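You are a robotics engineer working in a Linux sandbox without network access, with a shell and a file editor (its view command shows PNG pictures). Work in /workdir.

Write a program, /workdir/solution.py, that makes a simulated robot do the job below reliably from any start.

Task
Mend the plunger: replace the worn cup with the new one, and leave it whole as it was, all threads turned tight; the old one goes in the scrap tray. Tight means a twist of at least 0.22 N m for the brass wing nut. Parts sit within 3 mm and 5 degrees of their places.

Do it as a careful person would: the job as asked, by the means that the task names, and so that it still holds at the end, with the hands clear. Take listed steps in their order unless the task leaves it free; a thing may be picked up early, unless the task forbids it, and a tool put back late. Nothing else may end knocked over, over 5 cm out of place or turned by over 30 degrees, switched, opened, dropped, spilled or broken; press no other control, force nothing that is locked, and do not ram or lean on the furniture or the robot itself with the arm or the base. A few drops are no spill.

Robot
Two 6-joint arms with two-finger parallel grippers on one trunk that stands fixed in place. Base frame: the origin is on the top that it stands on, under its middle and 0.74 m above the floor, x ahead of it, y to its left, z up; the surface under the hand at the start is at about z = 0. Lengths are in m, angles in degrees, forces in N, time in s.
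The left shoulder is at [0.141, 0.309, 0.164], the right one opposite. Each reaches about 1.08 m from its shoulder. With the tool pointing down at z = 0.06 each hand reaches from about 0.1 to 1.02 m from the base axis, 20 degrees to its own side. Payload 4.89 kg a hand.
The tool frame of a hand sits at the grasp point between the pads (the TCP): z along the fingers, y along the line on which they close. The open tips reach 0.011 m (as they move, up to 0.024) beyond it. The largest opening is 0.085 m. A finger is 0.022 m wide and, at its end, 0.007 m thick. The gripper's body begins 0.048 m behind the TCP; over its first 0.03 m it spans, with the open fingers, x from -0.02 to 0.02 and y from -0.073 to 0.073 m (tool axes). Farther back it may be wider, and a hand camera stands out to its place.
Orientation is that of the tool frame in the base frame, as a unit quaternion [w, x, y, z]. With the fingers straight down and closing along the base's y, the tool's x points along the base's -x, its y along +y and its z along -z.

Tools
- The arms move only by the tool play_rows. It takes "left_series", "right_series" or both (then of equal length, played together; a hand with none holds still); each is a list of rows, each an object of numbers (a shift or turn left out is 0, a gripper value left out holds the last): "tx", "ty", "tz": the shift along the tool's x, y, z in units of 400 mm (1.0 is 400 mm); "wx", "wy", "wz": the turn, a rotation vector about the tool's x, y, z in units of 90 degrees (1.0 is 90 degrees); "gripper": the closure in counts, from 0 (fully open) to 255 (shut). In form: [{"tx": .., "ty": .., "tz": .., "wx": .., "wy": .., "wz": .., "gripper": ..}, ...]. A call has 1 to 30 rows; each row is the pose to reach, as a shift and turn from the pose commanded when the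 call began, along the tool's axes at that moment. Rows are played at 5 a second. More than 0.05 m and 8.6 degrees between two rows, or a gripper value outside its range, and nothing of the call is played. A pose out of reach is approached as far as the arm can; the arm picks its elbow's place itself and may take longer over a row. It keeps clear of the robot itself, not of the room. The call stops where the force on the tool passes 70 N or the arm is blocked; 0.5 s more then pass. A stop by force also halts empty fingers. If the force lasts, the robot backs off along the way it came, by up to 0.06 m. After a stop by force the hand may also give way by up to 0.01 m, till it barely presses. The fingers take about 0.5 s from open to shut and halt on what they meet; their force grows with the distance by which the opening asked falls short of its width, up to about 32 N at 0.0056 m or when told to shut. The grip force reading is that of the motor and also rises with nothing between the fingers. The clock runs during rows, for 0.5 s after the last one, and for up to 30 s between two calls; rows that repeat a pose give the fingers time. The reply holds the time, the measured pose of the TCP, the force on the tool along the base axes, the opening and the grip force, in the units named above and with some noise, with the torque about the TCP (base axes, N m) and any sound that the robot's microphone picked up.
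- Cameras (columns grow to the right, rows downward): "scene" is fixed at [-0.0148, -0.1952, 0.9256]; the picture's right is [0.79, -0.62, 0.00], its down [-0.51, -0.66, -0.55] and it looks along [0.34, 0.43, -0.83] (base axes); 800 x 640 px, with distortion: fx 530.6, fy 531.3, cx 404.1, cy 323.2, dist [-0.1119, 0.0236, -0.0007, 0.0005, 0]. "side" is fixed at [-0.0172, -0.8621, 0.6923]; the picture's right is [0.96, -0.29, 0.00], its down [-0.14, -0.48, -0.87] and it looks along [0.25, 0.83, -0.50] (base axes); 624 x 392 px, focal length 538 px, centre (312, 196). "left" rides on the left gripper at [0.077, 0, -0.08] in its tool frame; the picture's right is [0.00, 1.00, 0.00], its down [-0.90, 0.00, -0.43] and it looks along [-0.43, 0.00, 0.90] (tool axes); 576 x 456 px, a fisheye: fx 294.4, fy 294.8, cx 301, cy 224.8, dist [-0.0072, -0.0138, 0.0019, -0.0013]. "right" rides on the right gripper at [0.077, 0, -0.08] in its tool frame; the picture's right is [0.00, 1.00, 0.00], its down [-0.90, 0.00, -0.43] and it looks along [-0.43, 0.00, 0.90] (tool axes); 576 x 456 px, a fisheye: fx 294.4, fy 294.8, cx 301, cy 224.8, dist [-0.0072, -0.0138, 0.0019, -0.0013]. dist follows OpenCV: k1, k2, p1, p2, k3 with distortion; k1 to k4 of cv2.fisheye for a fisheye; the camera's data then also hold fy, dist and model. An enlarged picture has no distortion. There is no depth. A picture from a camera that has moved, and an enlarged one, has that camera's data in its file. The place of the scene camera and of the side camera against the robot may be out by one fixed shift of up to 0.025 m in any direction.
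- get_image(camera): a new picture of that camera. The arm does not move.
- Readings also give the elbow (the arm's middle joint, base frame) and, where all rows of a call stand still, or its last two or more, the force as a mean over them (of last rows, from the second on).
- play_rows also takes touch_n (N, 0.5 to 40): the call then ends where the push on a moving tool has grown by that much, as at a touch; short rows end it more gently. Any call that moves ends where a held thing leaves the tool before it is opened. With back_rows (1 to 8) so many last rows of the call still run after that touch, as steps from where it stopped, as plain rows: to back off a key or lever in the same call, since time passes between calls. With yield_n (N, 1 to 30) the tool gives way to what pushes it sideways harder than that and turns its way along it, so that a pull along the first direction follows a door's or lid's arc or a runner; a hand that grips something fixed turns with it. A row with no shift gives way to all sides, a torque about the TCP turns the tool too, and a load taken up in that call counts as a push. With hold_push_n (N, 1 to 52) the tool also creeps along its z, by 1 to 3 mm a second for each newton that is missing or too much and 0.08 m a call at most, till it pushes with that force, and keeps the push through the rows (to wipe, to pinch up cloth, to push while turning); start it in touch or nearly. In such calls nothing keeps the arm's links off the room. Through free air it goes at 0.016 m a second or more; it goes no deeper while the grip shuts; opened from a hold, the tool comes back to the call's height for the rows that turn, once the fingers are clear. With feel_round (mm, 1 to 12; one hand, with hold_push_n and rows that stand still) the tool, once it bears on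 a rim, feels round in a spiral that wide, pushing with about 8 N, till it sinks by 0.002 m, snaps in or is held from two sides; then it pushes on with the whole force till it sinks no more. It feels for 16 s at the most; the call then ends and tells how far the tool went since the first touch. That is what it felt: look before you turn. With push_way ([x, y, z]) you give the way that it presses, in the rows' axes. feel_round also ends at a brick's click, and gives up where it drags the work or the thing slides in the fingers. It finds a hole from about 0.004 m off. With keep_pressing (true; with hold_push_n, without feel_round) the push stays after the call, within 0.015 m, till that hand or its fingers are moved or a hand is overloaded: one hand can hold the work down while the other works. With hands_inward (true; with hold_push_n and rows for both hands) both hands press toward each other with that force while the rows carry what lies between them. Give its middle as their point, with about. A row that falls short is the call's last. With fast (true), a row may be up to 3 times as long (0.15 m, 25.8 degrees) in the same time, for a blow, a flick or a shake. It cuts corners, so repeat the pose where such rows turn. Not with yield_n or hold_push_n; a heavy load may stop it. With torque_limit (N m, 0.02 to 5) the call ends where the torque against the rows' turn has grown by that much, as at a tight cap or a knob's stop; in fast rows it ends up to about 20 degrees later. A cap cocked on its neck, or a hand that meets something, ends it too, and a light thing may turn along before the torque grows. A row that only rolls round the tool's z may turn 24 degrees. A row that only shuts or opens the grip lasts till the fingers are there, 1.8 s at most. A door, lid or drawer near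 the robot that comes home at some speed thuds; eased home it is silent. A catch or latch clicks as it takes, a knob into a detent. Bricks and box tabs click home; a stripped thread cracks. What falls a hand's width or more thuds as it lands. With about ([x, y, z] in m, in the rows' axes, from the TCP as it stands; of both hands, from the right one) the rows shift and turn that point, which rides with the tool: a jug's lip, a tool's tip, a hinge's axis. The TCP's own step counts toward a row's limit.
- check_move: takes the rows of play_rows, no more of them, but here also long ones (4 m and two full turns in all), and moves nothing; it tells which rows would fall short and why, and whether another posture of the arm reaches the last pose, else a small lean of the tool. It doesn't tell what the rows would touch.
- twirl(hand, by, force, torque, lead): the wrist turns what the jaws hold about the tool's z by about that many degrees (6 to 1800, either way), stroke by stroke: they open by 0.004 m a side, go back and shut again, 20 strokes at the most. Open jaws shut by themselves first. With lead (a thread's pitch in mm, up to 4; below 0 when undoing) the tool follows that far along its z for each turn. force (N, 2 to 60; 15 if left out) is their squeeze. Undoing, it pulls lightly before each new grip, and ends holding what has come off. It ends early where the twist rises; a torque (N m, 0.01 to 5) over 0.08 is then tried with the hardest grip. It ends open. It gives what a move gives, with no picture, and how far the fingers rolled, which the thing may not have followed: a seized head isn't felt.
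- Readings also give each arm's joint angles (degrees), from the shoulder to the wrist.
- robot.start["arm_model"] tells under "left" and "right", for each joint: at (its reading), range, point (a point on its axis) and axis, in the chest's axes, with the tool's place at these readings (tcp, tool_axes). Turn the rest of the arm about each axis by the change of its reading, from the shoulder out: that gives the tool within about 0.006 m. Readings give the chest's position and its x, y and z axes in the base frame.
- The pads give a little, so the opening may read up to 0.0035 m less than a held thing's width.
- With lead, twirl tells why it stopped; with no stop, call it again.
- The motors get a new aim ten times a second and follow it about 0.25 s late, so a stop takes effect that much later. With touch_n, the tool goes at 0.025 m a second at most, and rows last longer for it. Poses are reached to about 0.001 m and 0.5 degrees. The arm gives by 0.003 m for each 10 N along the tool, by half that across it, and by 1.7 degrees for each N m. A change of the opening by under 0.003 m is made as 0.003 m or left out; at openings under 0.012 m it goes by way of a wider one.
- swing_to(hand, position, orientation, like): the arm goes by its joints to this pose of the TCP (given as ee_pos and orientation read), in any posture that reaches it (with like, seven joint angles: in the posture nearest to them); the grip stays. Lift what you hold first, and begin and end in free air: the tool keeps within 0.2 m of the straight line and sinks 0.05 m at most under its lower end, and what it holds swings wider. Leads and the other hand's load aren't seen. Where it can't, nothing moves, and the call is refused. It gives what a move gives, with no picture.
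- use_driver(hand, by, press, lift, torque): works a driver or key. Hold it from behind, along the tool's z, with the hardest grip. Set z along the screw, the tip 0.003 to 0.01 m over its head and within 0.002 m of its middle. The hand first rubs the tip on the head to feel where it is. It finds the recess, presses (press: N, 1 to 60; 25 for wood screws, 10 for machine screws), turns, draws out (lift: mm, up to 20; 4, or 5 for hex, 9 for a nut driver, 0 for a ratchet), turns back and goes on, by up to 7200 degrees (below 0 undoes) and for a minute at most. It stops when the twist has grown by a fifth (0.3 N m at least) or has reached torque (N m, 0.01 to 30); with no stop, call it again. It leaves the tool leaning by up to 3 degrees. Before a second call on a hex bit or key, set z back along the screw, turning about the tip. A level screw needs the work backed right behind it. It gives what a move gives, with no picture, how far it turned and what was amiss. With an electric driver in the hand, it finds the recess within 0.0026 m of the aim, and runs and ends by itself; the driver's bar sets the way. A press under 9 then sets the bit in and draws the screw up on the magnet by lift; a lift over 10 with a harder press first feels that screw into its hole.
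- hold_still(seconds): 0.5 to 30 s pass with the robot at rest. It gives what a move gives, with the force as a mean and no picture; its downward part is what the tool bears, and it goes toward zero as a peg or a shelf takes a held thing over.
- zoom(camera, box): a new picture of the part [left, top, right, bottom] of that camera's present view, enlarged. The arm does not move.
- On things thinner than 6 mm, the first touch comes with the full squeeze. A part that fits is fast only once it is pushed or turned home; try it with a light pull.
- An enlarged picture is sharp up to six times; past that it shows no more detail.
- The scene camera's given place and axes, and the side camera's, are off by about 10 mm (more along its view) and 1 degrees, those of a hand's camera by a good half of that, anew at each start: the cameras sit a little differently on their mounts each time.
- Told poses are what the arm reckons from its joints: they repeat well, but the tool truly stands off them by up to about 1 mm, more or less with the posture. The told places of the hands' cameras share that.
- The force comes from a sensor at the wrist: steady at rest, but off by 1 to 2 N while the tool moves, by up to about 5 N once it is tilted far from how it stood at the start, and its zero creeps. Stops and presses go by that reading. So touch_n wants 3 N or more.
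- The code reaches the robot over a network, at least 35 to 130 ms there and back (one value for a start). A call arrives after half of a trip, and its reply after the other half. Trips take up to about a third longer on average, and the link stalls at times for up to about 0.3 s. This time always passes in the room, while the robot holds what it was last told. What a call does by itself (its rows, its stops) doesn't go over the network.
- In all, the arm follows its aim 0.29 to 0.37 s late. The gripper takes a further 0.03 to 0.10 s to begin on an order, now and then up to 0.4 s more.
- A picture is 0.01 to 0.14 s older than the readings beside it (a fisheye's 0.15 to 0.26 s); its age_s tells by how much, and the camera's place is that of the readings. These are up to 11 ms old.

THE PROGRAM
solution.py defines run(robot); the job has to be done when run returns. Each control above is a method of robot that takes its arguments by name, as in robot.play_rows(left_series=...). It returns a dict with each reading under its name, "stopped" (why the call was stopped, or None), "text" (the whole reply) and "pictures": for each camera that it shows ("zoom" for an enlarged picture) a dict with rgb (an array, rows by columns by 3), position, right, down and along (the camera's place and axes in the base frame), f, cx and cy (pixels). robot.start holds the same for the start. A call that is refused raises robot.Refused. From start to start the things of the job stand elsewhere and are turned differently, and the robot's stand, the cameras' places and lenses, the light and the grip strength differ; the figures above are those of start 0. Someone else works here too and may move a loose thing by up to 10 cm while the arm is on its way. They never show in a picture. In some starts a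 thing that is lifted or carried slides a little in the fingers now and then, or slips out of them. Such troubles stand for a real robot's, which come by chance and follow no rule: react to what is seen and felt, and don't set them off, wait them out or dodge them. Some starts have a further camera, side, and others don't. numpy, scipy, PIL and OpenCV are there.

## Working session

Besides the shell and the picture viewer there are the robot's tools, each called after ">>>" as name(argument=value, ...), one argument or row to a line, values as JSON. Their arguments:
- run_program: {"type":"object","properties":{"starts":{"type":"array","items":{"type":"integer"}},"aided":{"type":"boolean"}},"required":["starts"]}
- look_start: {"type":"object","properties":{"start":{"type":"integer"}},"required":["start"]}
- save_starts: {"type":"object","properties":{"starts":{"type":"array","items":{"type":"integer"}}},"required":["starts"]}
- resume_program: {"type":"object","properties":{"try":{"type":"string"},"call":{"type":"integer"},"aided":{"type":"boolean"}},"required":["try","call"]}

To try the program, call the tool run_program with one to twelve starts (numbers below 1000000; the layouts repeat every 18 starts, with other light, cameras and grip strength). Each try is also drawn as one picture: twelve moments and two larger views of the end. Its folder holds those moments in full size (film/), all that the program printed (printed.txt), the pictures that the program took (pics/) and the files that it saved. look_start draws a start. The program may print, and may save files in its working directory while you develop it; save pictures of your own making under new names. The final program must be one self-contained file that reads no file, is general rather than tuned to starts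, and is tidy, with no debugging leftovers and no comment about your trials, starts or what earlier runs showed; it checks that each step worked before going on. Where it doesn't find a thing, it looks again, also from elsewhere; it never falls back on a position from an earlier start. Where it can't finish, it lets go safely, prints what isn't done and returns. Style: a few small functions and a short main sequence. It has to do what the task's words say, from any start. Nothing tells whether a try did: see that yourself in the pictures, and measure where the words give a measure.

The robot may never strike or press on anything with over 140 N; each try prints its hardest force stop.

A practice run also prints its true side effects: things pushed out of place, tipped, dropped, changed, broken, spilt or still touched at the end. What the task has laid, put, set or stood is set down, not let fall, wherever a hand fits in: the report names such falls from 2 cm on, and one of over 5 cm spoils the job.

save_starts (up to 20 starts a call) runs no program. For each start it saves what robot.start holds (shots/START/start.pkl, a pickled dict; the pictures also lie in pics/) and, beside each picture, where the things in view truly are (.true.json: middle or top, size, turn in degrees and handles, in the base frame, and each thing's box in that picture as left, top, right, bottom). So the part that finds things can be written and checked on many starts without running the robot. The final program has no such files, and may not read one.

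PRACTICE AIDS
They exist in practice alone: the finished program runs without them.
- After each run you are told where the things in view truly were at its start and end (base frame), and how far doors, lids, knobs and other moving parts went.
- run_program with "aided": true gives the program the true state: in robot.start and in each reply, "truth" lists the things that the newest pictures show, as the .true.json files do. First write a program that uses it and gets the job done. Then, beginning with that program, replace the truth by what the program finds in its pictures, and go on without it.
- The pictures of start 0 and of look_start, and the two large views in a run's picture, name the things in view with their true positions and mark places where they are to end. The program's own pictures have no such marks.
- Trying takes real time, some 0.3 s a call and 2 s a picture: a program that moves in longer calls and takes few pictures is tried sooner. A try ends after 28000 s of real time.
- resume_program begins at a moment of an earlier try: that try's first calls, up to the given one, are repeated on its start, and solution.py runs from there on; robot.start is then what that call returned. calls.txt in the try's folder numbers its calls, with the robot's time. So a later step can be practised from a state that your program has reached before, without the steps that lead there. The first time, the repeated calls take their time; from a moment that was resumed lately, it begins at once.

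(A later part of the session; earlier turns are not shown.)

```bash
cd /workdir && for s in 118 119 120 125; do echo "=== $s"; grep -n "^##" runs/013_start$s/log.txt | cut -c1-150; ls runs/013_start$s | head; done
```

```text
=== 118
218:## TUMBLE new cup 0 standing True 0 [0.189, 0.238, 0.009]
243:## TUMBLE new cup 1 standing False 90 [0.178, 0.238, 0.028]
267:## TUMBLE new cup 2 standing False 180 [0.202, 0.238, 0.009]
292:## TUMBLE follower 0 standing True 0 [0.162, 0.1, 0.014]
315:## TUMBLE wing nut 0 standing True 0 [0.38, 0.1, 0.013]
339:## TUMBLE wing nut 1 standing True 0 [0.379, 0.1, 0.013]
555:## starting the nut: the wing nut has to be gripped anew, from straight above
577:## starting the nut: the wing nut has to be gripped anew, from straight above
600:## starting the nut: the wing nut has to be gripped anew, from straight above
623:## starting the nut: the wing nut has to be gripped anew, from straight above
646:## starting the nut: the wing nut has to be gripped anew, from straight above
669:## starting the nut: the wing nut has to be gripped anew, from straight above
691:## starting the nut: the wing nut has to be gripped anew, from straight above
712:## starting the nut: the wing nut has to be gripped anew, from straight above
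713:## Not done: starting the nut, and what comes after it.
calls.txt
film
film.png
log.txt
pics
printed.txt
solution.py
=== 119
216:## TUMBLE new cup 0 standing False 90 [0.169, 0.042, 0.028]
231:## TUMBLE fail new cup the new cup slipped out of the fingers
269:## TUMBLE fail follower the follower found no table under it
271:## tumbling: the follower slipped out of the fingers
calls.txt
film
film.png
log.txt
pics
printed.txt
solution.py
=== 120
223:## TUMBLE new cup 0 standing True 0 [0.224, 0.229, 0.009]
265:## TUMBLE follower 0 standing False 104 [0.179, 0.004, 0.019]
309:## TUMBLE follower 1 standing True 0 [0.173, -0.002, 0.014]
335:## TUMBLE wing nut 0 standing False 90 [0.132, 0.122, 0.015]
360:## TUMBLE wing nut 1 standing False 90 [0.143, 0.127, 0.015]
385:## TUMBLE wing nut 2 standing False 90 [0.143, 0.125, 0.015]
619:## The plunger is mended.
calls.txt
film
film.png
log.txt
pics
printed.txt
solution.py
=== 125
253:## TUMBLE new cup 0 standing False 90 [-0.005, 0.172, 0.028]
258:## TUMBLE fail new cup the new cup cannot be made out
271:## TUMBLE fail follower the follower slipped out of the fingers
293:## TUMBLE fail wing nut the wing nut found no table under it
299:## tumbling: the wing nut found no table under it
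307:## TUMBLE fail new cup the new cup cannot be made out
312:## tumbling: the wing nut found no table under it
318:## TUMBLE fail new cup the new cup cannot be made out
323:## tumbling: the wing nut found no table under it
329:## TUMBLE fail new cup the new cup cannot be made out
334:## tumbling: the wing nut found no table under it
340:## TUMBLE fail new cup the new cup cannot be made out
345:## tumbling: the wing nut found no table under it
351:## TUMBLE fail new cup the new cup cannot be made out
356:## tumbling: the wing nut found no table under it
362:## TUMBLE fail new cup the new cup cannot be made out
367:## tumbling: the wing nut found no table under it
373:## TUMBLE fail new cup the new cup cannot be made out
375:## tumbling: the arm was held up on its way
376:## Not done: tumbling, and what comes after it.
381:## clearing the hand: the wing nut found no table under it
387:## clearing the hand: the wing nut found no table under it
393:## clearing the hand: the wing nut found no table under it
399:## clearing the hand: the wing nut found no table under it
405:## clearing the hand: the wing nut found no table under it
411:## clearing the hand: the wing nut found no table under it
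417:## clearing the hand: the wing nut found no table under it
423:## clearing the hand: the wing nut found no table under it
424:## Not done: clearing the hand, and what comes after it.
calls.txt
film
film.png
log.txt
pics
printed.txt
solution.py
```

```bash
cd /workdir && sed -n 190,275p runs/013_start119/log.txt | grep -v "^  #" | cut -c1-260
```

```text
#182 [254.0] scrap/find_tray/views/travel/move p=[0.2623, -0.1666, 0.2207] yaw=0.0 lean=0.0 F=[0.3, 0.0, 0.1] Tz=0.0 w=0.0756 g=0.0 
#183 [255.5] scrap/find_tray/views/travel/move p=[0.2623, -0.1666, 0.2206] yaw=15.3 lean=0.0 F=[0.5, 0.0, -0.5] Tz=0.0 w=0.0756 g=0.0 
#184 [257.1] scrap/find_tray/views/travel/move p=[0.1892, -0.1858, 0.2208] yaw=15.2 lean=0.0 F=[0.7, 0.0, -0.3] Tz=0.02 w=0.0756 g=0.1 
#187 [259.9] turn_over/ends/views/travel/move p=[0.0611, 0.0717, 0.2213] yaw=15.2 lean=0.0 F=[0.5, -0.2, 0.0] Tz=0.01 w=0.0756 g=0.1 
   ENDS [0.1094 0.0965 0.019 ] [0.1616 0.0842 0.019 ] 0.0537 0.00226 [('new cup', [0.133, 0.091, 0.009], 0, -32.0)]
#189 [261.2] turn_over/grip p=[0.0613, 0.0716, 0.2214] yaw=15.2 lean=0.0 F=[0.4, -0.1, 0.0] Tz=0.01 w=0.0756 g=0.1 
#191 [262.8] turn_over/travel/move p=[0.1345, 0.0852, 0.2211] yaw=15.2 lean=0.0 F=[0.0, 0.3, -0.1] Tz=-0.01 w=0.0756 g=0.0 
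#192 [267.2] turn_over/travel/move p=[0.1346, 0.0856, 0.2213] yaw=256.9 lean=-35.1 F=[0.5, 1.0, 0.0] Tz=0.04 w=0.0756 g=0.0 
#193 [268.9] turn_over/travel/move p=[0.1336, 0.0851, 0.0861] yaw=256.9 lean=-35.1 F=[0.2, 1.2, 0.3] Tz=0.01 w=0.0756 g=0.1 
#194 [272.7] turn_over/feel p=[0.1341, 0.0856, 0.0181] yaw=257.0 lean=-35.1 F=[0.1, 1.4, 1.0] Tz=0.02 w=0.0756 g=0.2 stopped in row 15 (right hand): the force on the tool changed by as much as was asked; the commanded pose now 
#195 [274.0] turn_over/shift/move p=[0.1337, 0.0854, 0.0241] yaw=257.0 lean=-35.1 F=[0.6, 1.1, -0.4] Tz=0.04 w=0.0756 g=0.0 
#196 [275.9] turn_over/grip p=[0.1338, 0.0854, 0.024] yaw=257.0 lean=-35.1 F=[0.5, 1.1, -0.4] Tz=0.03 w=0.0564 g=37.9 
#198 [278.0] turn_over/set_down/approach/travel/move p=[0.134, 0.0858, 0.2001] yaw=256.9 lean=-34.8 F=[0.3, 1.1, -0.5] Tz=0.02 w=0.0564 g=37.8 
#199 [279.3] turn_over/set_down/approach/travel/move p=[0.1562, 0.0531, 0.2002] yaw=256.9 lean=-34.8 F=[0.4, 1.1, -0.4] Tz=0.03 w=0.0564 g=37.7 
#200 [283.2] turn_over/set_down/approach/travel/move p=[0.1567, 0.0533, 0.2001] yaw=314.7 lean=55.3 F=[0.0, 0.9, 2.1] Tz=-0.05 w=0.0564 g=38.1 
#201 [285.1] turn_over/set_down/approach/travel/move p=[0.1571, 0.0525, 0.0646] yaw=315.0 lean=54.9 F=[0.1, 0.9, 1.9] Tz=-0.05 w=0.0564 g=38.0 
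#202 [287.4] turn_over/set_down/feel p=[0.1569, 0.0524, 0.0336] yaw=315.1 lean=55.0 F=[0.1, 1.0, 2.1] Tz=-0.05 w=0.0561 g=36.2 stopped in row 8 (right hand): the force on the tool changed by as much as was asked; the commanded pose now l
#203 [288.9] turn_over/set_down/release/grip p=[0.157, 0.0525, 0.0337] yaw=315.0 lean=55.0 F=[-0.3, 1.1, 2.3] Tz=-0.02 w=0.0749 g=0.0 
#204 [290.9] turn_over/set_down/rise/shift/move p=[0.1562, 0.0523, 0.2009] yaw=315.0 lean=55.0 F=[0.1, 0.7, 2.0] Tz=-0.04 w=0.0749 g=0.0 
#206 [292.3] approach/travel/move p=[0.1597, 0.0495, 0.2006] yaw=315.0 lean=55.0 F=[-0.4, 0.7, 2.3] Tz=0.02 w=0.0749 g=0.1 
#207 [294.9] approach/travel/move p=[0.1598, 0.0496, 0.2006] yaw=314.8 lean=0.3 F=[0.2, 0.1, -0.5] Tz=0.01 w=0.0749 g=0.1 
   FIT new cup guess=[0.1671 0.0479 0.003 ] -> None TRUE [ 0.169  0.042 -0.004] tilt=90 yaw=45.0
## TUMBLE new cup 0 standing False 90 [0.169, 0.042, 0.028]
#211 [296.9] turn_over/ends/views/travel/move p=[0.1597, 0.0497, 0.2208] yaw=314.8 lean=0.3 F=[0.0, -0.3, -0.6] Tz=0.01 w=0.0749 g=0.0 
#212 [298.4] turn_over/ends/views/travel/move p=[0.1133, 0.1009, 0.2204] yaw=314.8 lean=0.3 F=[0.5, -0.4, -0.5] Tz=0.01 w=0.0749 g=0.1 
   ENDS [0.1506 0.0226 0.019 ] [0.1885 0.0613 0.019 ] 0.0542 0.00105 [('new cup', [0.169, 0.042, 0.028], 90, 45.0)]
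#214 [299.7] turn_over/grip p=[0.1133, 0.1008, 0.2204] yaw=314.8 lean=0.3 F=[0.5, -0.4, -0.3] Tz=0.0 w=0.0749 g=0.0 
#216 [301.3] turn_over/travel/move p=[0.1651, 0.0454, 0.2205] yaw=314.8 lean=0.3 F=[0.1, 0.2, 0.1] Tz=0.0 w=0.0749 g=0.0 
#217 [306.0] turn_over/travel/move p=[0.1648, 0.045, 0.2203] yaw=158.7 lean=-30.9 F=[0.2, -0.2, 0.7] Tz=0.05 w=0.0749 g=0.0 
#218 [307.8] turn_over/travel/move p=[0.1648, 0.045, 0.2207] yaw=135.6 lean=-35.6 F=[0.3, -0.1, 1.0] Tz=0.03 w=0.0749 g=0.0 
#219 [309.5] turn_over/travel/move p=[0.1661, 0.045, 0.0858] yaw=135.4 lean=-35.0 F=[0.1, -0.1, 1.2] Tz=0.03 w=0.0749 g=0.1 
#220 [313.3] turn_over/feel p=[0.1663, 0.0452, 0.0184] yaw=135.4 lean=-35.0 F=[0.0, 0.2, 2.5] Tz=0.01 w=0.0752 g=0.4 stopped in row 15 (right hand): the force on the tool changed by as much as was asked; the commanded pose now 
#221 [314.6] turn_over/shift/move p=[0.1665, 0.0452, 0.0244] yaw=135.4 lean=-35.0 F=[-0.3, 0.5, 0.9] Tz=0.01 w=0.0749 g=0.0 
#222 [316.3] turn_over/grip p=[0.1664, 0.0453, 0.0245] yaw=135.4 lean=-35.0 F=[-0.1, 0.3, 1.1] Tz=0.01 w=0.0554 g=22.6 
#224 [318.4] turn_over/set_down/approach/travel/move p=[0.1659, 0.0453, 0.1998] yaw=135.4 lean=-35.0 F=[0.0, 0.1, 0.8] Tz=0.02 w=0.0554 g=23.3 
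#225 [322.7] turn_over/set_down/approach/travel/move p=[0.1652, 0.0456, 0.2006] yaw=259.6 lean=27.3 F=[-0.2, -0.1, 1.0] Tz=0.03 w=0.0505 g=0.0 heard: thud | stopped in row 19 (right hand): the held thing left the tool; the commanded pose is now the measured on
## TUMBLE fail new cup the new cup slipped out of the fingers
#226 [323.6] grip p=[0.1652, 0.0453, 0.2005] yaw=259.5 lean=25.2 F=[-0.3, -0.3, 0.6] Tz=0.03 w=0.0703 g=0.1 
   check: right hand would fall short: row 3 (row 3: joint 3 at its end (1 is at the shoulder); short by 0.008 m and 0.0 degrees; another posture of the arm rea
   check: right hand would fall short: row 3 (row 3: joint 3 at its end (1 is at the shoulder); short by 0.008 m and 0.0 degrees; another posture of the arm rea
   check: right hand would fall short: row 3, 4, 5, 6 (row 3: the arm would meet the other arm; short by 0.024 m and 0.0 degrees; another posture of the arm rea
   check: right hand would fall short: row 3, 4 (row 3: the arm would meet the other arm; short by 0.022 m and 0.0 degrees; another posture of the arm reaches t
#232 [325.6] turn_over/ends/views/travel/move p=[0.1655, 0.0452, 0.2202] yaw=259.5 lean=25.2 F=[0.1, -0.2, 0.6] Tz=0.0 w=0.0703 g=0.0 
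#233 [328.3] turn_over/ends/views/travel/move p=[0.3235, 0.2874, 0.2199] yaw=259.5 lean=25.0 F=[-0.2, 0.0, 0.8] Tz=0.03 w=0.0703 g=0.0 
#234 [330.7] turn_over/ends/views/travel/move p=[0.3235, 0.2876, 0.2199] yaw=224.9 lean=0.0 F=[0.4, 0.1, -0.4] Tz=0.02 w=0.0703 g=0.1 
   ENDS [0.2668 0.2152 0.019 ] [0.2708 0.2544 0.019 ] 0.0394 0.00122 [('brass follower', [0.27, 0.236, 0.014], 0, -90.0)]
#236 [332.0] turn_over/grip p=[0.3235, 0.2876, 0.2198] yaw=224.9 lean=0.0 F=[0.3, 0.2, -0.1] Tz=0.02 w=0.0634 g=0.1 
#238 [334.9] turn_over/travel/move p=[0.3228, 0.2873, 0.2206] yaw=174.1 lean=-35.1 F=[0.6, 0.5, 0.5] Tz=0.0 w=0.0634 g=0.1 
#239 [336.4] turn_over/travel/move p=[0.2647, 0.2357, 0.2196] yaw=174.2 lean=-35.1 F=[0.9, 0.2, 0.2] Tz=0.01 w=0.0634 g=0.0 
#240 [338.1] turn_over/travel/move p=[0.2644, 0.2346, 0.0855] yaw=174.2 lean=-35.1 F=[0.7, 1.0, 0.6] Tz=-0.03 w=0.0634 g=0.0 
#241 [341.8] turn_over/feel p=[0.2645, 0.2353, 0.0213] yaw=174.0 lean=-35.1 F=[0.1, -0.1, 2.5] Tz=0.01 w=0.0637 g=0.0 stopped in row 15 (right hand): the force on the tool changed by as much as was asked; the commanded pose now 
#242 [343.1] turn_over/shift/move p=[0.2645, 0.2351, 0.0273] yaw=174.1 lean=-35.1 F=[0.3, 0.8, 0.2] Tz=-0.03 w=0.0634 g=0.0 
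#243 [345.2] turn_over/grip p=[0.2645, 0.2357, 0.028] yaw=174.1 lean=-34.7 F=[0.9, -0.1, 3.2] Tz=-0.02 w=0.0439 g=38.8 
   check: right hand would fall short: row 6, 7 (row 6: the arm would meet the other arm; short by 0.0 m and 19.0 degrees; another posture of the arm reaches th
   check: right hand would fall short: row 6, 7 (row 6: the arm would meet the other arm; short by 0.0 m and 19.0 degrees; another posture of the arm reaches th
   check: right hand would fall short: row 6, 7 (row 6: the arm would meet the other arm; short by 0.0 m and 19.0 degrees; another posture of the arm reaches th
   check: right hand would fall short: row 6, 7 (row 6: the arm would meet the other arm; short by 0.0 m and 19.0 degrees; another posture of the arm reaches th
   check: right hand would fall short: row 6, 7 (row 6: the arm would meet the other arm; short by 0.0 m and 29.0 degrees; another posture of the arm reaches th
   check: right hand would fall short: row 6, 7 (row 6: the arm would meet the other arm; short by 0.0 m and 29.0 degrees; another posture of the arm reaches th
   check: right hand would fall short: row 6, 7 (row 6: the arm would meet the other arm; short by 0.0 m and 29.0 degrees; another posture of the arm reaches th
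   check: right hand would fall short: row 6, 7 (row 6: the arm would meet the other arm; short by 0.0 m and 29.0 degrees; another posture of the arm reaches th
   check: right hand would fall short: row 6 (row 6: the arm would meet the other arm; short by 0.0 m and 28.0 degrees; another posture of the arm reaches the l
   check: right hand would fall short: row 6 (row 6: the arm would meet the other arm; short by 0.0 m and 28.0 degrees; another posture of the arm reaches the l
   check: right hand would fall short: row 6 (row 6: the arm would meet the other arm; short by 0.0 m and 28.0 degrees; another posture of the arm reaches the l
   check: right hand would fall short: row 6 (row 6: the arm would meet the other arm; short by 0.0 m and 28.0 degrees; another posture of the arm reaches the l
   check: right hand would fall short: row 10 (row 10: the arm would meet the robot's body; short by 0.174 m and 0.0 degrees; no clear posture reaches the last 
   check: right hand would fall short: row 10 (row 10: the arm would meet the robot's body; short by 0.174 m and 0.0 degrees; no clear posture reaches the last 
#259 [349.1] turn_over/set_down/approach/travel/move p=[0.2642, 0.2353, 0.1997] yaw=174.3 lean=-34.7 F=[0.3, 0.3, -1.4] Tz=0.01 w=0.0436 g=36.4 
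#260 [353.9] turn_over/set_down/approach/travel/move p=[0.2647, 0.2352, 0.1997] yaw=309.8 lean=43.3 F=[0.1, 0.2, 0.0] Tz=0.02 w=0.0436 g=36.1 
#261 [355.6] turn_over/set_down/approach/travel/move p=[0.2644, 0.2352, 0.1999] yaw=330.1 lean=55.0 F=[0.4, 0.7, 0.2] Tz=-0.05 w=0.0436 g=36.6 
#262 [357.7] turn_over/set_down/approach/travel/move p=[0.157, 0.0817, 0.2001] yaw=330.0 lean=54.9 F=[0.2, 1.0, 0.3] Tz=-0.06 w=0.0436 g=36.6 
#263 [359.6] turn_over/set_down/approach/travel/move p=[0.1565, 0.0814, 0.0633] yaw=330.0 lean=54.9 F=[0.2, 0.6, 0.3] Tz=-0.01 w=0.0436 g=36.5 
#264 [361.5] turn_over/set_down/feel p=[0.157, 0.0823, 0.0426] yaw=330.0 lean=54.9 F=[0.3, 2.0, 3.0] Tz=-0.04 w=0.0436 g=36.3 stopped in row 6 (right hand): the force on the tool changed by as much as was asked; the commanded pose now l
## TUMBLE fail follower the follower found no table under it
#265 [362.7] rise/shift/move p=[0.1565, 0.0819, 0.1545] yaw=330.4 lean=54.6 F=[-0.2, 0.8, 2.1] Tz=-0.03 w=0.0 g=29.4 stopped in row 3 (right hand): the held thing left the tool; the commanded pose is now the measured one
## tumbling: the follower slipped out of the fingers
#266 [364.2] grip p=[0.1566, 0.0818, 0.1543] yaw=330.3 lean=54.9 F=[0.3, 1.0, 1.4] Tz=-0.08 w=0.0756 g=0.0 
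#267 [365.8] rise/shift/move p=[0.1564, 0.0813, 0.2002] yaw=330.3 lean=54.9 F=[0.0, 0.9, 1.6] Tz=-0.05 w=0.0756 g=0.1 
Traceback (most recent call last):
  File "solution.py", line 998, in run
```

```bash
cd /workdir && sed -n 232,300p runs/013_start125/log.txt | grep -v "^  #" | cut -c1-260
```

```text
   check: right hand would fall short: row 9 (row 9: the arm would meet the other arm; short by 0.038 m and 0.0 degrees; no clear posture reaches the last pose 
   check: right hand would fall short: row 9 (row 9: the arm would meet the other arm; short by 0.096 m and 0.0 degrees; no clear posture reaches the last pose 
   check: right hand would fall short: row 7, 9 (row 7: the arm would meet the other arm; short by 0.026 m and 0.0 degrees; no clear posture reaches the last po
   check: right hand would fall short: row 3, 4, 5, 9 (row 3: the arm would meet the robot's body; short by 0.0 m and 22.0 degrees; no clear posture reaches the
   check: right hand would fall short: row 9 (row 9: the arm would meet the other arm; short by 0.012 m and 0.0 degrees; no clear posture reaches the last pose 
   check: right hand would fall short: row 4, 5 (row 4: the arm would meet the robot's body; short by 0.0 m and 12.0 degrees; another posture of the arm reaches
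#233 [292.2] turn_over/set_down/approach/travel/move p=[-0.0087, 0.1744, 0.2002] yaw=172.0 lean=-34.9 F=[0.4, 0.1, 0.6] Tz=-0.06 w=0.0558 g=18.2 
#234 [294.3] turn_over/set_down/approach/travel/move p=[0.1998, 0.1747, 0.2011] yaw=172.0 lean=-35.0 F=[0.0, 0.2, 0.8] Tz=-0.04 w=0.0558 g=17.8 
#235 [295.6] turn_over/set_down/approach/travel/move p=[0.1992, 0.1907, 0.2007] yaw=172.1 lean=-34.9 F=[0.5, 0.1, 0.6] Tz=-0.07 w=0.0558 g=18.3 
#236 [300.2] turn_over/set_down/approach/travel/move p=[0.1993, 0.1905, 0.2012] yaw=299.9 lean=55.2 F=[2.1, 1.0, 1.2] Tz=-0.31 w=0.0558 g=18.1 
#237 [301.3] turn_over/set_down/approach/travel/move p=[0.1995, 0.1905, 0.2011] yaw=299.8 lean=55.1 F=[2.1, 0.9, 1.2] Tz=-0.3 w=0.0558 g=18.0 
#238 [303.4] turn_over/set_down/approach/travel/move p=[-0.0173, 0.1904, 0.2] yaw=299.8 lean=55.1 F=[2.7, 1.3, 1.3] Tz=-0.39 w=0.0558 g=18.0 
#239 [305.1] turn_over/set_down/approach/travel/move p=[-0.0166, 0.1904, 0.0653] yaw=299.8 lean=55.1 F=[2.4, 0.7, 1.7] Tz=-0.3 w=0.0558 g=18.0 
#240 [307.3] turn_over/set_down/feel p=[-0.0164, 0.1906, 0.0339] yaw=299.8 lean=55.1 F=[2.2, 0.3, 3.0] Tz=-0.31 w=0.0558 g=18.0 stopped in row 9 (right hand): the force on the tool changed by as much as was asked; the commanded pose now l
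#241 [308.2] turn_over/set_down/release/grip p=[-0.0163, 0.1906, 0.0338] yaw=299.8 lean=55.1 F=[1.8, 1.0, 1.7] Tz=-0.29 w=0.0748 g=0.1 
#242 [310.1] turn_over/set_down/rise/shift/move p=[-0.0164, 0.1902, 0.1999] yaw=300.0 lean=55.0 F=[2.2, 1.2, 1.1] Tz=-0.34 w=0.0748 g=0.1 
#244 [312.7] approach/travel/move p=[-0.0162, 0.1907, 0.1994] yaw=300.0 lean=-0.1 F=[0.1, 0.3, 0.0] Tz=-0.01 w=0.0748 g=0.1 
#245 [313.9] approach/travel/move p=[-0.0114, 0.1803, 0.1992] yaw=300.0 lean=0.0 F=[0.3, 0.3, 0.2] Tz=0.0 w=0.0748 g=0.2 
   FIT new cup guess=[-0.0009  0.1755  0.003 ] -> None TRUE [-0.005  0.172 -0.005] tilt=90 yaw=-150.0
## TUMBLE new cup 0 standing False 90 [-0.005, 0.172, 0.028]
#249 [315.7] turn_over/ends/views/travel/move p=[-0.0115, 0.1795, 0.2195] yaw=300.0 lean=0.0 F=[-0.1, -0.5, 0.0] Tz=-0.03 w=0.0748 g=0.0 
#250 [317.2] turn_over/ends/views/travel/move p=[-0.0204, 0.2479, 0.2193] yaw=300.2 lean=0.0 F=[0.4, -0.2, 0.3] Tz=0.0 w=0.0748 g=0.0 
#251 [318.7] turn_over/ends/views/travel/move p=[-0.0204, 0.2478, 0.2198] yaw=285.1 lean=-0.1 F=[0.1, 0.1, -0.4] Tz=0.02 w=0.0748 g=0.1 
## TUMBLE fail new cup the new cup cannot be made out
#253 [319.9] grip p=[-0.0204, 0.2478, 0.2198] yaw=285.1 lean=-0.1 F=[0.1, -0.1, -0.2] Tz=0.0 w=0.07 g=0.1 
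#255 [321.7] turn_over/ends/views/travel/move p=[0.0993, 0.2819, 0.22] yaw=285.1 lean=-0.1 F=[0.2, 0.0, 0.3] Tz=0.0 w=0.07 g=0.0 
   ENDS [0.1188 0.1894 0.019 ] [0.1166 0.2276 0.019 ] 0.0383 0.00119 [('brass follower', [0.119, 0.21, 0.014], 0, -90.0)]
#257 [323.0] turn_over/grip p=[0.0991, 0.2819, 0.22] yaw=285.1 lean=-0.1 F=[0.1, 0.3, 0.1] Tz=0.01 w=0.0629 g=0.0 
#259 [324.5] turn_over/travel/move p=[0.1217, 0.2093, 0.2194] yaw=285.1 lean=-0.1 F=[0.0, 0.7, -0.1] Tz=0.01 w=0.0629 g=0.0 
#260 [327.8] turn_over/travel/move p=[0.1225, 0.2086, 0.2202] yaw=3.2 lean=-34.9 F=[1.0, 0.9, -0.6] Tz=0.06 w=0.0629 g=0.0 
#261 [329.5] turn_over/travel/move p=[0.1223, 0.2091, 0.0851] yaw=3.2 lean=-34.9 F=[1.0, 1.5, 0.1] Tz=0.12 w=0.0629 g=0.1 
#262 [333.0] turn_over/feel p=[0.1226, 0.2099, 0.0211] yaw=3.2 lean=-35.1 F=[0.7, 0.8, 1.3] Tz=0.11 w=0.0629 g=0.2 stopped in row 15 (right hand): the force on the tool changed by as much as was asked; the commanded pose now 
#263 [334.3] turn_over/shift/move p=[0.1224, 0.2091, 0.0273] yaw=3.2 lean=-34.9 F=[1.1, 0.7, -0.8] Tz=0.04 w=0.0629 g=0.0 
#264 [336.0] turn_over/grip p=[0.1226, 0.2091, 0.0274] yaw=3.3 lean=-34.9 F=[0.9, 0.8, -1.0] Tz=0.07 w=0.0449 g=23.0 
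#266 [337.2] turn_over/set_down/approach/travel/move p=[0.122, 0.2093, 0.1127] yaw=3.6 lean=-34.9 F=[1.0, 0.7, -0.2] Tz=0.04 w=0.0 g=16.9 stopped in row 3 (right hand): the held thing left the tool; the commanded pose is now the measured one
## TUMBLE fail follower the follower slipped out of the fingers
#267 [338.7] grip p=[0.1218, 0.2095, 0.1127] yaw=3.6 lean=-34.9 F=[1.0, 0.6, -0.7] Tz=0.03 w=0.07 g=0.1 
#268 [340.2] rise/shift/move p=[0.1218, 0.2093, 0.1998] yaw=3.6 lean=-34.9 F=[0.4, 1.2, -0.8] Tz=0.08 w=0.07 g=0.0 
#270 [341.5] turn_over/ends/views/travel/move p=[0.122, 0.2094, 0.2204] yaw=3.6 lean=-34.9 F=[1.1, 0.4, -0.8] Tz=-0.01 w=0.07 g=0.2 
#271 [343.6] turn_over/ends/views/travel/move p=[0.1218, 0.2094, 0.2206] yaw=15.2 lean=0.0 F=[-0.1, -0.2, 0.0] Tz=-0.01 w=0.07 g=0.1 
#272 [345.7] turn_over/ends/views/travel/move p=[0.152, 0.0006, 0.2203] yaw=15.1 lean=-0.1 F=[0.5, -0.2, 0.3] Tz=-0.01 w=0.07 g=0.0 
   ENDS [-0.048   0.1769  0.019 ] [-0.0283  0.2049  0.019 ] 0.0342 0.00065 []
   ENDS [0.1047 0.2288 0.019 ] [0.1314 0.1807 0.019 ] 0.055 0.00197 [('brass follower', [0.116, 0.208, 0.014], 0, -94.0)]
   ENDS [0.2152 0.0428 0.019 ] [ 0.2344 -0.004   0.019 ] 0.0506 0.00087 [('brass wing nut', [0.226, 0.019, 0.013], 0, 112.0)]
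#274 [347.4] turn_over/grip p=[0.1521, 0.0006, 0.2203] yaw=15.1 lean=-0.1 F=[0.5, -0.2, 0.2] Tz=-0.01 w=0.0728 g=0.0 
#276 [348.9] turn_over/approach/travel/move p=[0.2246, 0.0192, 0.2206] yaw=15.1 lean=-0.1 F=[-0.1, -0.3, 0.1] Tz=0.0 w=0.0728 g=0.1 
#277 [350.2] turn_over/approach/travel/move p=[0.2245, 0.0194, 0.2207] yaw=22.1 lean=0.0 F=[-0.2, -0.3, -0.2] Tz=0.01 w=0.0728 g=0.0 
#278 [351.9] turn_over/approach/travel/move p=[0.2246, 0.0191, 0.087] yaw=22.1 lean=-0.1 F=[0.0, -0.1, 0.3] Tz=0.03 w=0.0728 g=0.0 
#279 [355.8] turn_over/feel p=[0.225, 0.0198, 0.0153] yaw=22.1 lean=-0.1 F=[-3.4, -0.9, 9.3] Tz=-0.08 w=0.0724 g=1.0 stopped in row 15 (right hand): the force on the tool changed by as much as was asked; the commanded pose now 
#280 [357.0] turn_over/shift/move p=[0.2252, 0.0199, 0.0213] yaw=22.1 lean=0.0 F=[0.3, -0.3, 0.1] Tz=-0.02 w=0.0724 g=0.0 
#281 [358.7] turn_over/grip p=[0.2251, 0.0198, 0.0213] yaw=22.1 lean=0.0 F=[0.4, -0.5, 0.2] Tz=-0.02 w=0.0541 g=23.0 
#283 [360.7] turn_over/set_down/approach/travel/move p=[0.224, 0.0195, 0.2] yaw=22.1 lean=0.0 F=[0.2, 0.3, -1.3] Tz=0.0 w=0.0541 g=22.5 
#284 [362.0] turn_over/set_down/approach/travel/move p=[0.224, 0.0197, 0.1994] yaw=15.4 lean=0.0 F=[0.2, -0.1, -0.9] Tz=-0.01 w=0.0541 g=22.9 
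#285 [364.1] turn_over/set_down/approach/travel/move p=[0.1183, 0.2091, 0.1989] yaw=15.1 lean=0.2 F=[0.3, -0.5, -1.1] Tz=0.01 w=0.0541 g=22.8 
#286 [365.9] turn_over/set_down/approach/travel/move p=[0.1187, 0.2089, 0.0603] yaw=14.9 lean=0.2 F=[0.3, 0.4, -0.7] Tz=0.02 w=0.0541 g=22.8 
#287 [367.4] turn_over/set_down/feel p=[0.1189, 0.2092, 0.0492] yaw=14.9 lean=0.2 F=[0.2, -0.1, 0.6] Tz=0.02 w=0.0541 g=22.6 stopped in row 5 (right hand): the force on the tool changed by as much as was asked; the commanded pose now l
## TUMBLE fail wing nut the wing nut found no table under it
#288 [369.3] rise/shift/move p=[0.1186, 0.2088, 0.1993] yaw=14.9 lean=0.2 F=[-0.2, 0.2, -1.1] Tz=-0.03 w=0.0541 g=22.6 
#290 [370.7] set_down/approach/travel/move p=[0.1187, 0.2089, 0.2001] yaw=14.9 lean=0.2 F=[-0.2, 0.0, -1.0] Tz=-0.02 w=0.0541 g=22.9 
#291 [371.9] set_down/approach/travel/move p=[0.1195, 0.2087, 0.1998] yaw=14.9 lean=0.2 F=[-0.3, 0.3, -0.9] Tz=-0.02 w=0.0541 g=23.1 
#292 [373.8] set_down/approach/travel/move p=[0.1199, 0.2095, 0.0472] yaw=15.5 lean=0.1 F=[-0.7, -4.4, 14.0] Tz=0.02 w=0.0537 g=22.9 
#293 [374.8] set_down/feel p=[0.1198, 0.2095, 0.0467] yaw=15.5 lean=0.1 F=[-0.1, -0.2, -1.0] Tz=0.01 w=0.0537 g=22.7 stopped in row 2 (right hand): the force on the tool changed by as much as was asked; the commanded pose now l
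## tumbling: the wing nut found no table under it
#294 [376.7] rise/shift/move p=[0.1194, 0.2096, 0.2005] yaw=15.4 lean=0.1 F=[0.2, -0.2, -1.0] Tz=0.0 w=0.0537 g=22.6 
```

View /workdir/runs/013_start119/film.png

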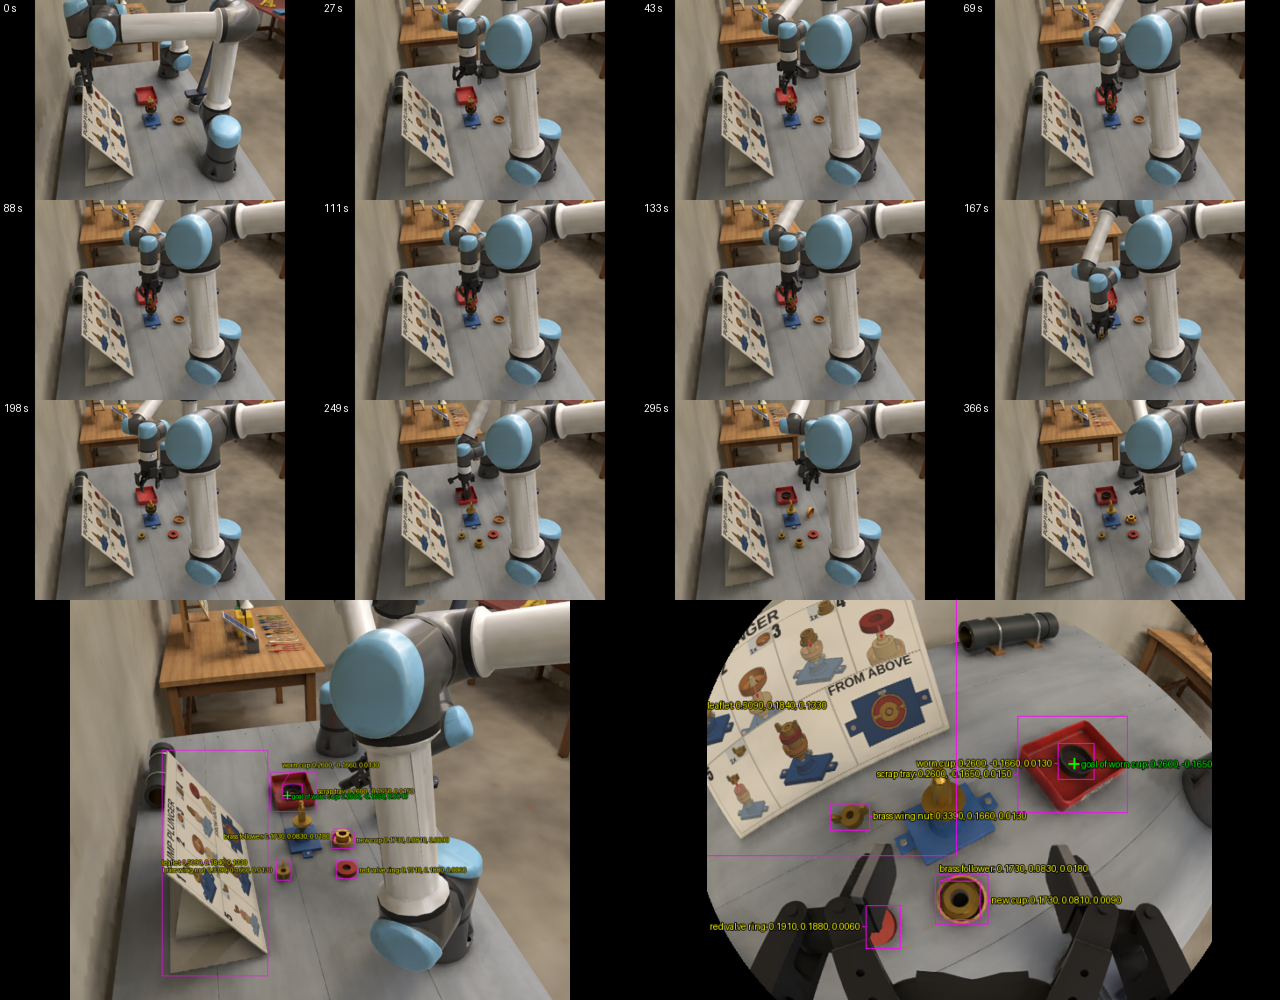

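```bash
cd /workdir && sed -n 372,425p runs/013_start125/log.txt | grep -v "^  #" | cut -c1-230; echo; grep -n -B8 -A3 "70 N\|force on the tool passed\|passed" runs/013_start120/log.txt | cut -c1-220 | head -50
```

```text
## TUMBLE fail new cup the new cup cannot be made out
#369 [467.4] set_down/approach/travel/move p=[-0.0349, 0.1643, 0.2207] yaw=344.9 lean=-0.1 F=[0.4, -0.1, -0.7] Tz=-0.01 w=0.0537 g=22.9 right hand out of reach, approached as far as the arm can: row 2 (row 2: the arm would meet th
## tumbling: the arm was held up on its way
## Not done: tumbling, and what comes after it.
#371 [469.4] stand_clear/set_down/approach/travel/move p=[0.1196, 0.2099, 0.2197] yaw=345.1 lean=-0.3 F=[0.6, -0.5, -0.5] Tz=0.01 w=0.0537 g=23.2 
#372 [470.7] stand_clear/set_down/approach/travel/move p=[0.1195, 0.2098, 0.2197] yaw=345.1 lean=-0.3 F=[0.3, -0.4, -0.7] Tz=0.0 w=0.0537 g=22.4 
#373 [472.6] stand_clear/set_down/approach/travel/move p=[0.1195, 0.21, 0.0453] yaw=345.1 lean=-0.3 F=[-0.3, -1.4, 7.8] Tz=0.0 w=0.0537 g=23.0 
#374 [473.5] stand_clear/set_down/feel p=[0.1195, 0.21, 0.0452] yaw=345.1 lean=-0.3 F=[0.4, -0.2, 0.9] Tz=0.02 w=0.0537 g=21.6 stopped in row 2 (right hand): the force on the tool changed by as much as was asked; the commanded pos
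## clearing the hand: the wing nut found no table under it
#375 [475.4] rise/shift/move p=[0.1192, 0.2096, 0.1998] yaw=345.1 lean=0.2 F=[0.3, 0.0, -0.6] Tz=-0.02 w=0.0537 g=22.3 
#377 [477.9] stand_clear/set_down/approach/travel/move p=[0.2144, -0.0465, 0.2007] yaw=344.9 lean=0.2 F=[0.3, 0.3, -0.8] Tz=-0.01 w=0.0537 g=22.2 
#378 [479.4] stand_clear/set_down/approach/travel/roll p=[0.2144, -0.0465, 0.2003] yaw=270.4 lean=0.2 F=[0.2, 0.1, -1.2] Tz=-0.01 w=0.0537 g=22.7 
#379 [481.3] stand_clear/set_down/approach/travel/move p=[0.2152, -0.0471, 0.043] yaw=270.4 lean=0.2 F=[0.2, 0.0, -0.5] Tz=0.02 w=0.0537 g=22.4 
#380 [483.2] stand_clear/set_down/feel p=[0.2156, -0.0462, 0.0206] yaw=270.3 lean=0.2 F=[1.1, -0.2, 0.8] Tz=-0.02 w=0.0537 g=22.8 stopped in row 7 (right hand): the force on the tool changed by as much as was asked; the commanded 
## clearing the hand: the wing nut found no table under it
#381 [485.1] rise/shift/move p=[0.2151, -0.0471, 0.1995] yaw=270.3 lean=-0.2 F=[0.2, -0.1, -0.8] Tz=-0.02 w=0.0537 g=22.4 
#383 [486.4] stand_clear/set_down/approach/travel/move p=[0.2151, -0.047, 0.1998] yaw=269.8 lean=-0.2 F=[0.0, 0.1, -1.1] Tz=-0.01 w=0.0537 g=23.3 
#384 [488.9] stand_clear/set_down/approach/travel/move p=[0.1198, 0.2085, 0.2004] yaw=269.8 lean=-0.2 F=[0.3, -0.2, -0.6] Tz=-0.01 w=0.0537 g=22.5 
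#385 [490.8] stand_clear/set_down/approach/travel/move p=[0.12, 0.2088, 0.0448] yaw=269.8 lean=-0.2 F=[-0.7, -0.6, 3.1] Tz=0.0 w=0.0537 g=22.6 
#386 [491.8] stand_clear/set_down/feel p=[0.1201, 0.209, 0.0445] yaw=269.8 lean=-0.3 F=[-0.1, 0.1, 0.0] Tz=0.01 w=0.0537 g=22.6 stopped in row 2 (right hand): the force on the tool changed by as much as was asked; the commanded po
## clearing the hand: the wing nut found no table under it
#387 [493.7] rise/shift/move p=[0.1202, 0.2089, 0.2003] yaw=269.8 lean=0.2 F=[0.4, 0.3, -0.8] Tz=-0.01 w=0.0537 g=23.3 
#389 [496.3] stand_clear/set_down/approach/travel/move p=[0.215, -0.0461, 0.2007] yaw=269.8 lean=0.2 F=[0.3, 0.5, -1.1] Tz=0.01 w=0.0537 g=22.6 
#390 [497.6] stand_clear/set_down/approach/travel/move p=[0.215, -0.046, 0.2007] yaw=269.8 lean=0.2 F=[0.1, 0.5, -0.8] Tz=0.01 w=0.0537 g=22.1 
#391 [499.4] stand_clear/set_down/approach/travel/move p=[0.2144, -0.047, 0.043] yaw=269.8 lean=0.2 F=[0.6, 0.2, -0.4] Tz=0.03 w=0.0537 g=22.6 
#392 [501.4] stand_clear/set_down/feel p=[0.2149, -0.0465, 0.0203] yaw=269.8 lean=0.2 F=[0.1, -0.4, 1.3] Tz=0.0 w=0.0537 g=22.3 stopped in row 7 (right hand): the force on the tool changed by as much as was asked; the commanded po
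## clearing the hand: the wing nut found no table under it
#393 [503.2] rise/shift/move p=[0.2136, -0.0474, 0.1998] yaw=269.8 lean=0.2 F=[0.3, 0.1, -0.7] Tz=-0.01 w=0.0537 g=22.3 
#395 [504.6] stand_clear/set_down/approach/travel/move p=[0.2136, -0.0474, 0.1999] yaw=269.8 lean=0.2 F=[0.4, 0.2, -0.6] Tz=-0.01 w=0.0537 g=22.3 
#396 [507.1] stand_clear/set_down/approach/travel/move p=[0.1177, 0.2083, 0.1997] yaw=270.3 lean=0.1 F=[0.5, -0.7, 0.0] Tz=0.01 w=0.0537 g=22.8 
#397 [509.0] stand_clear/set_down/approach/travel/move p=[0.1181, 0.2087, 0.0445] yaw=270.3 lean=0.1 F=[-0.5, -1.3, 5.3] Tz=0.02 w=0.0537 g=22.5 
#398 [509.9] stand_clear/set_down/feel p=[0.1181, 0.2088, 0.0445] yaw=270.3 lean=0.1 F=[-0.1, 0.1, 1.1] Tz=0.02 w=0.0537 g=22.5 stopped in row 2 (right hand): the force on the tool changed by as much as was asked; the commanded po
## clearing the hand: the wing nut found no table under it
#399 [511.8] rise/shift/move p=[0.1184, 0.2081, 0.2] yaw=270.3 lean=-0.1 F=[0.4, -0.2, -1.6] Tz=-0.01 w=0.0537 g=22.8 
#401 [514.4] stand_clear/set_down/approach/travel/move p=[0.2148, -0.0479, 0.1991] yaw=270.3 lean=-0.1 F=[-0.1, 0.1, -0.7] Tz=-0.02 w=0.0537 g=22.2 
#402 [515.7] stand_clear/set_down/approach/travel/move p=[0.2149, -0.0478, 0.1995] yaw=269.8 lean=-0.1 F=[0.3, 0.4, -0.6] Tz=-0.01 w=0.0537 g=23.0 
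#403 [517.5] stand_clear/set_down/approach/travel/move p=[0.2144, -0.0474, 0.0415] yaw=269.8 lean=-0.1 F=[0.1, 0.4, -0.7] Tz=0.0 w=0.0537 g=22.9 
#404 [519.4] stand_clear/set_down/feel p=[0.2144, -0.0475, 0.0204] yaw=269.8 lean=-0.1 F=[0.4, -0.4, 0.9] Tz=0.0 w=0.0537 g=22.1 stopped in row 6 (right hand): the force on the tool changed by as much as was asked; the commanded p
## clearing the hand: the wing nut found no table under it
#405 [521.3] rise/shift/move p=[0.2145, -0.0472, 0.1997] yaw=269.8 lean=-0.0 F=[-0.3, 0.1, -1.0] Tz=-0.01 w=0.0537 g=22.5 
#407 [522.7] stand_clear/set_down/approach/travel/move p=[0.2145, -0.0472, 0.1997] yaw=269.8 lean=-0.0 F=[0.0, -0.1, -1.0] Tz=-0.02 w=0.0537 g=22.6 
#408 [525.1] stand_clear/set_down/approach/travel/move p=[0.1196, 0.209, 0.2001] yaw=269.8 lean=-0.0 F=[0.6, 0.0, -0.8] Tz=-0.02 w=0.0537 g=22.3 
#409 [527.0] stand_clear/set_down/approach/travel/move p=[0.1193, 0.2093, 0.0443] yaw=269.8 lean=-0.0 F=[0.0, -2.4, 4.8] Tz=0.03 w=0.0537 g=22.5 
#410 [528.0] stand_clear/set_down/feel p=[0.1193, 0.2094, 0.0443] yaw=269.8 lean=-0.0 F=[0.0, -0.5, 0.7] Tz=0.03 w=0.0537 g=22.4 stopped in row 2 (right hand): the force on the tool changed by as much as was asked; the commanded p
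## clearing the hand: the wing nut found no table under it
#411 [529.9] rise/shift/move p=[0.12, 0.2088, 0.1997] yaw=269.8 lean=-0.0 F=[0.4, -0.3, -0.5] Tz=-0.01 w=0.0537 g=22.6 
#413 [532.4] stand_clear/set_down/approach/travel/move p=[0.2159, -0.0468, 0.1994] yaw=269.8 lean=0.0 F=[-0.1, 0.2, -0.6] Tz=-0.01 w=0.0537 g=22.6 
#414 [533.7] stand_clear/set_down/approach/travel/move p=[0.2159, -0.0467, 0.1994] yaw=269.8 lean=0.0 F=[0.0, 0.4, -0.7] Tz=0.0 w=0.0537 g=22.3 
#415 [535.6] stand_clear/set_down/approach/travel/move p=[0.2157, -0.0469, 0.0417] yaw=269.8 lean=0.0 F=[0.4, 0.2, -0.9] Tz=-0.02 w=0.0537 g=22.7 
#416 [537.5] stand_clear/set_down/feel p=[0.2156, -0.0469, 0.0204] yaw=269.8 lean=-0.0 F=[0.3, 0.0, 0.6] Tz=0.02 w=0.0537 g=22.7 stopped in row 7 (right hand): the force on the tool changed by as much as was asked; the commanded p
## clearing the hand: the wing nut found no table under it
## Not done: clearing the hand, and what comes after it.

340-#335 [406.3] turn_over/grip p=[0.185, 0.175, 0.2194] yaw=225.0 lean=0.1 F=[0.1, 1.3, -0.3] Tz=0.0 w=0.072 g=0.1 
341-   check: right hand would fall short: row 6 (row 6: the arm would meet the robot's body; short by 0.055 m and 0.0 degrees; no clear posture reaches the last po
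342-   check: right hand would fall short: row 6 (row 6: the arm would meet the robot's body; short by 0.055 m and 0.0 degrees; no clear posture reaches the last po
343-#339 [407.7] turn_over/approach/travel/move p=[0.185, 0.175, 0.2194] yaw=222.8 lean=0.2 F=[-0.4, 1.1, -0.2] Tz=0.0 w=0.072 g=0.0 
344-#340 [409.1] turn_over/approach/travel/move p=[0.1351, 0.1252, 0.2198] yaw=222.8 lean=0.2 F=[0.5, 0.9, -0.4] Tz=-0.03 w=0.072 g=0.1 
345-#341 [410.8] turn_over/approach/travel/move p=[0.1342, 0.1252, 0.0868] yaw=222.8 lean=0.2 F=[0.2, 0.6, -0.7] Tz=0.01 w=0.072 g=0.1 
346-#342 [414.6] turn_over/feel p=[0.1344, 0.1251, 0.0158] yaw=222.8 lean=0.1 F=[0.2, 0.8, 1.1] Tz=0.0 w=0.072 g=0.5 stopped in row 15 (right hand): the force on the tool changed by as much as was asked; the commanded po
347-#343 [415.9] turn_over/shift/move p=[0.1345, 0.125, 0.0217] yaw=222.8 lean=0.2 F=[0.5, 1.0, -0.5] Tz=-0.03 w=0.072 g=0.1 
348:#344 [416.8] turn_over/grip p=[0.1338, 0.1254, 0.0237] yaw=222.9 lean=0.1 F=[-1.7, 1.4, 3.1] Tz=-0.01 w=0.0291 g=14.9 stopped in row 1 (right hand): the force on the tool passed its limit at 70 N (the readings are fr
349-#346 [418.7] turn_over/set_down/approach/travel/move p=[0.1344, 0.1249, 0.199] yaw=222.9 lean=0.1 F=[-0.7, 1.1, -1.5] Tz=-0.03 w=0.0291 g=42.4 
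350-#347 [419.9] turn_over/set_down/approach/travel/move p=[0.1526, 0.1186, 0.1993] yaw=222.9 lean=0.1 F=[-0.1, 1.3, -1.4] Tz=-0.02 w=0.0291 g=41.9 
351-#348 [421.2] turn_over/set_down/approach/travel/move p=[0.1525, 0.1187, 0.1989] yaw=225.2 lean=0.1 F=[-0.4, 0.9, -1.1] Tz=-0.02 w=0.0291 g=41.8 
--
504-#491 [566.7] start_thread/take/set_upright/turn_over/grip p=[0.1959, 0.1787, 0.2202] yaw=224.8 lean=0.1 F=[-0.7, 1.0, 0.2] Tz=0.01 w=0.072 g=0.1 
505-   check: right hand would fall short: row 6 (row 6: the arm would meet the robot's body; short by 0.027 m and 0.0 degrees; no clear posture reaches the last po
506-   check: right hand would fall short: row 6 (row 6: the arm would meet the robot's body; short by 0.027 m and 0.0 degrees; no clear posture reaches the last po
507-#495 [568.1] start_thread/take/set_upright/turn_over/approach/travel/move p=[0.1959, 0.1787, 0.2201] yaw=221.9 lean=0.2 F=[-0.6, 0.9, -0.1] Tz=0.0 w=0.072 g=0.1 
508-#496 [569.5] start_thread/take/set_upright/turn_over/approach/travel/move p=[0.1448, 0.1285, 0.2205] yaw=222.1 lean=0.1 F=[0.2, 1.6, -0.6] Tz=-0.02 w=0.072 g=0.0 
509-#497 [571.2] start_thread/take/set_upright/turn_over/approach/travel/move p=[0.1443, 0.1287, 0.0875] yaw=222.1 lean=0.1 F=[-0.1, 0.6, 0.2] Tz=0.0 w=0.072 g=0.1 
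510-#498 [575.1] start_thread/take/set_upright/turn_over/feel p=[0.1445, 0.1286, 0.0158] yaw=221.9 lean=0.1 F=[-0.7, 0.9, 1.4] Tz=0.01 w=0.072 g=0.1 stopped in row 15 (right hand): the force on the tool changed by as muc
511-#499 [576.3] start_thread/take/set_upright/turn_over/shift/move p=[0.1446, 0.1284, 0.0219] yaw=222.1 lean=0.1 F=[-0.2, 1.0, -0.6] Tz=-0.02 w=0.072 g=0.1 
512:#500 [577.3] start_thread/take/set_upright/turn_over/grip p=[0.1459, 0.1274, 0.0237] yaw=222.1 lean=0.0 F=[-1.4, 0.9, 0.1] Tz=-0.03 w=0.0291 g=43.5 stopped in row 1 (right hand): the force on the tool passed its limi
513-#502 [579.3] start_thread/take/set_upright/turn_over/set_down/approach/travel/move p=[0.1458, 0.1275, 0.1997] yaw=222.1 lean=-0.0 F=[-0.2, 1.0, -1.6] Tz=-0.03 w=0.0291 g=43.3 
514-#503 [580.5] start_thread/take/set_upright/turn_over/set_down/approach/travel/move p=[0.1762, 0.1457, 0.2002] yaw=222.1 lean=-0.0 F=[-1.1, 0.4, -1.1] Tz=-0.03 w=0.0291 g=44.0 
515-#504 [581.8] start_thread/take/set_upright/turn_over/set_down/approach/travel/move p=[0.1761, 0.1456, 0.2004] yaw=224.8 lean=-0.0 F=[-0.3, 0.6, -1.5] Tz=-0.03 w=0.0291 g=44.0 
```

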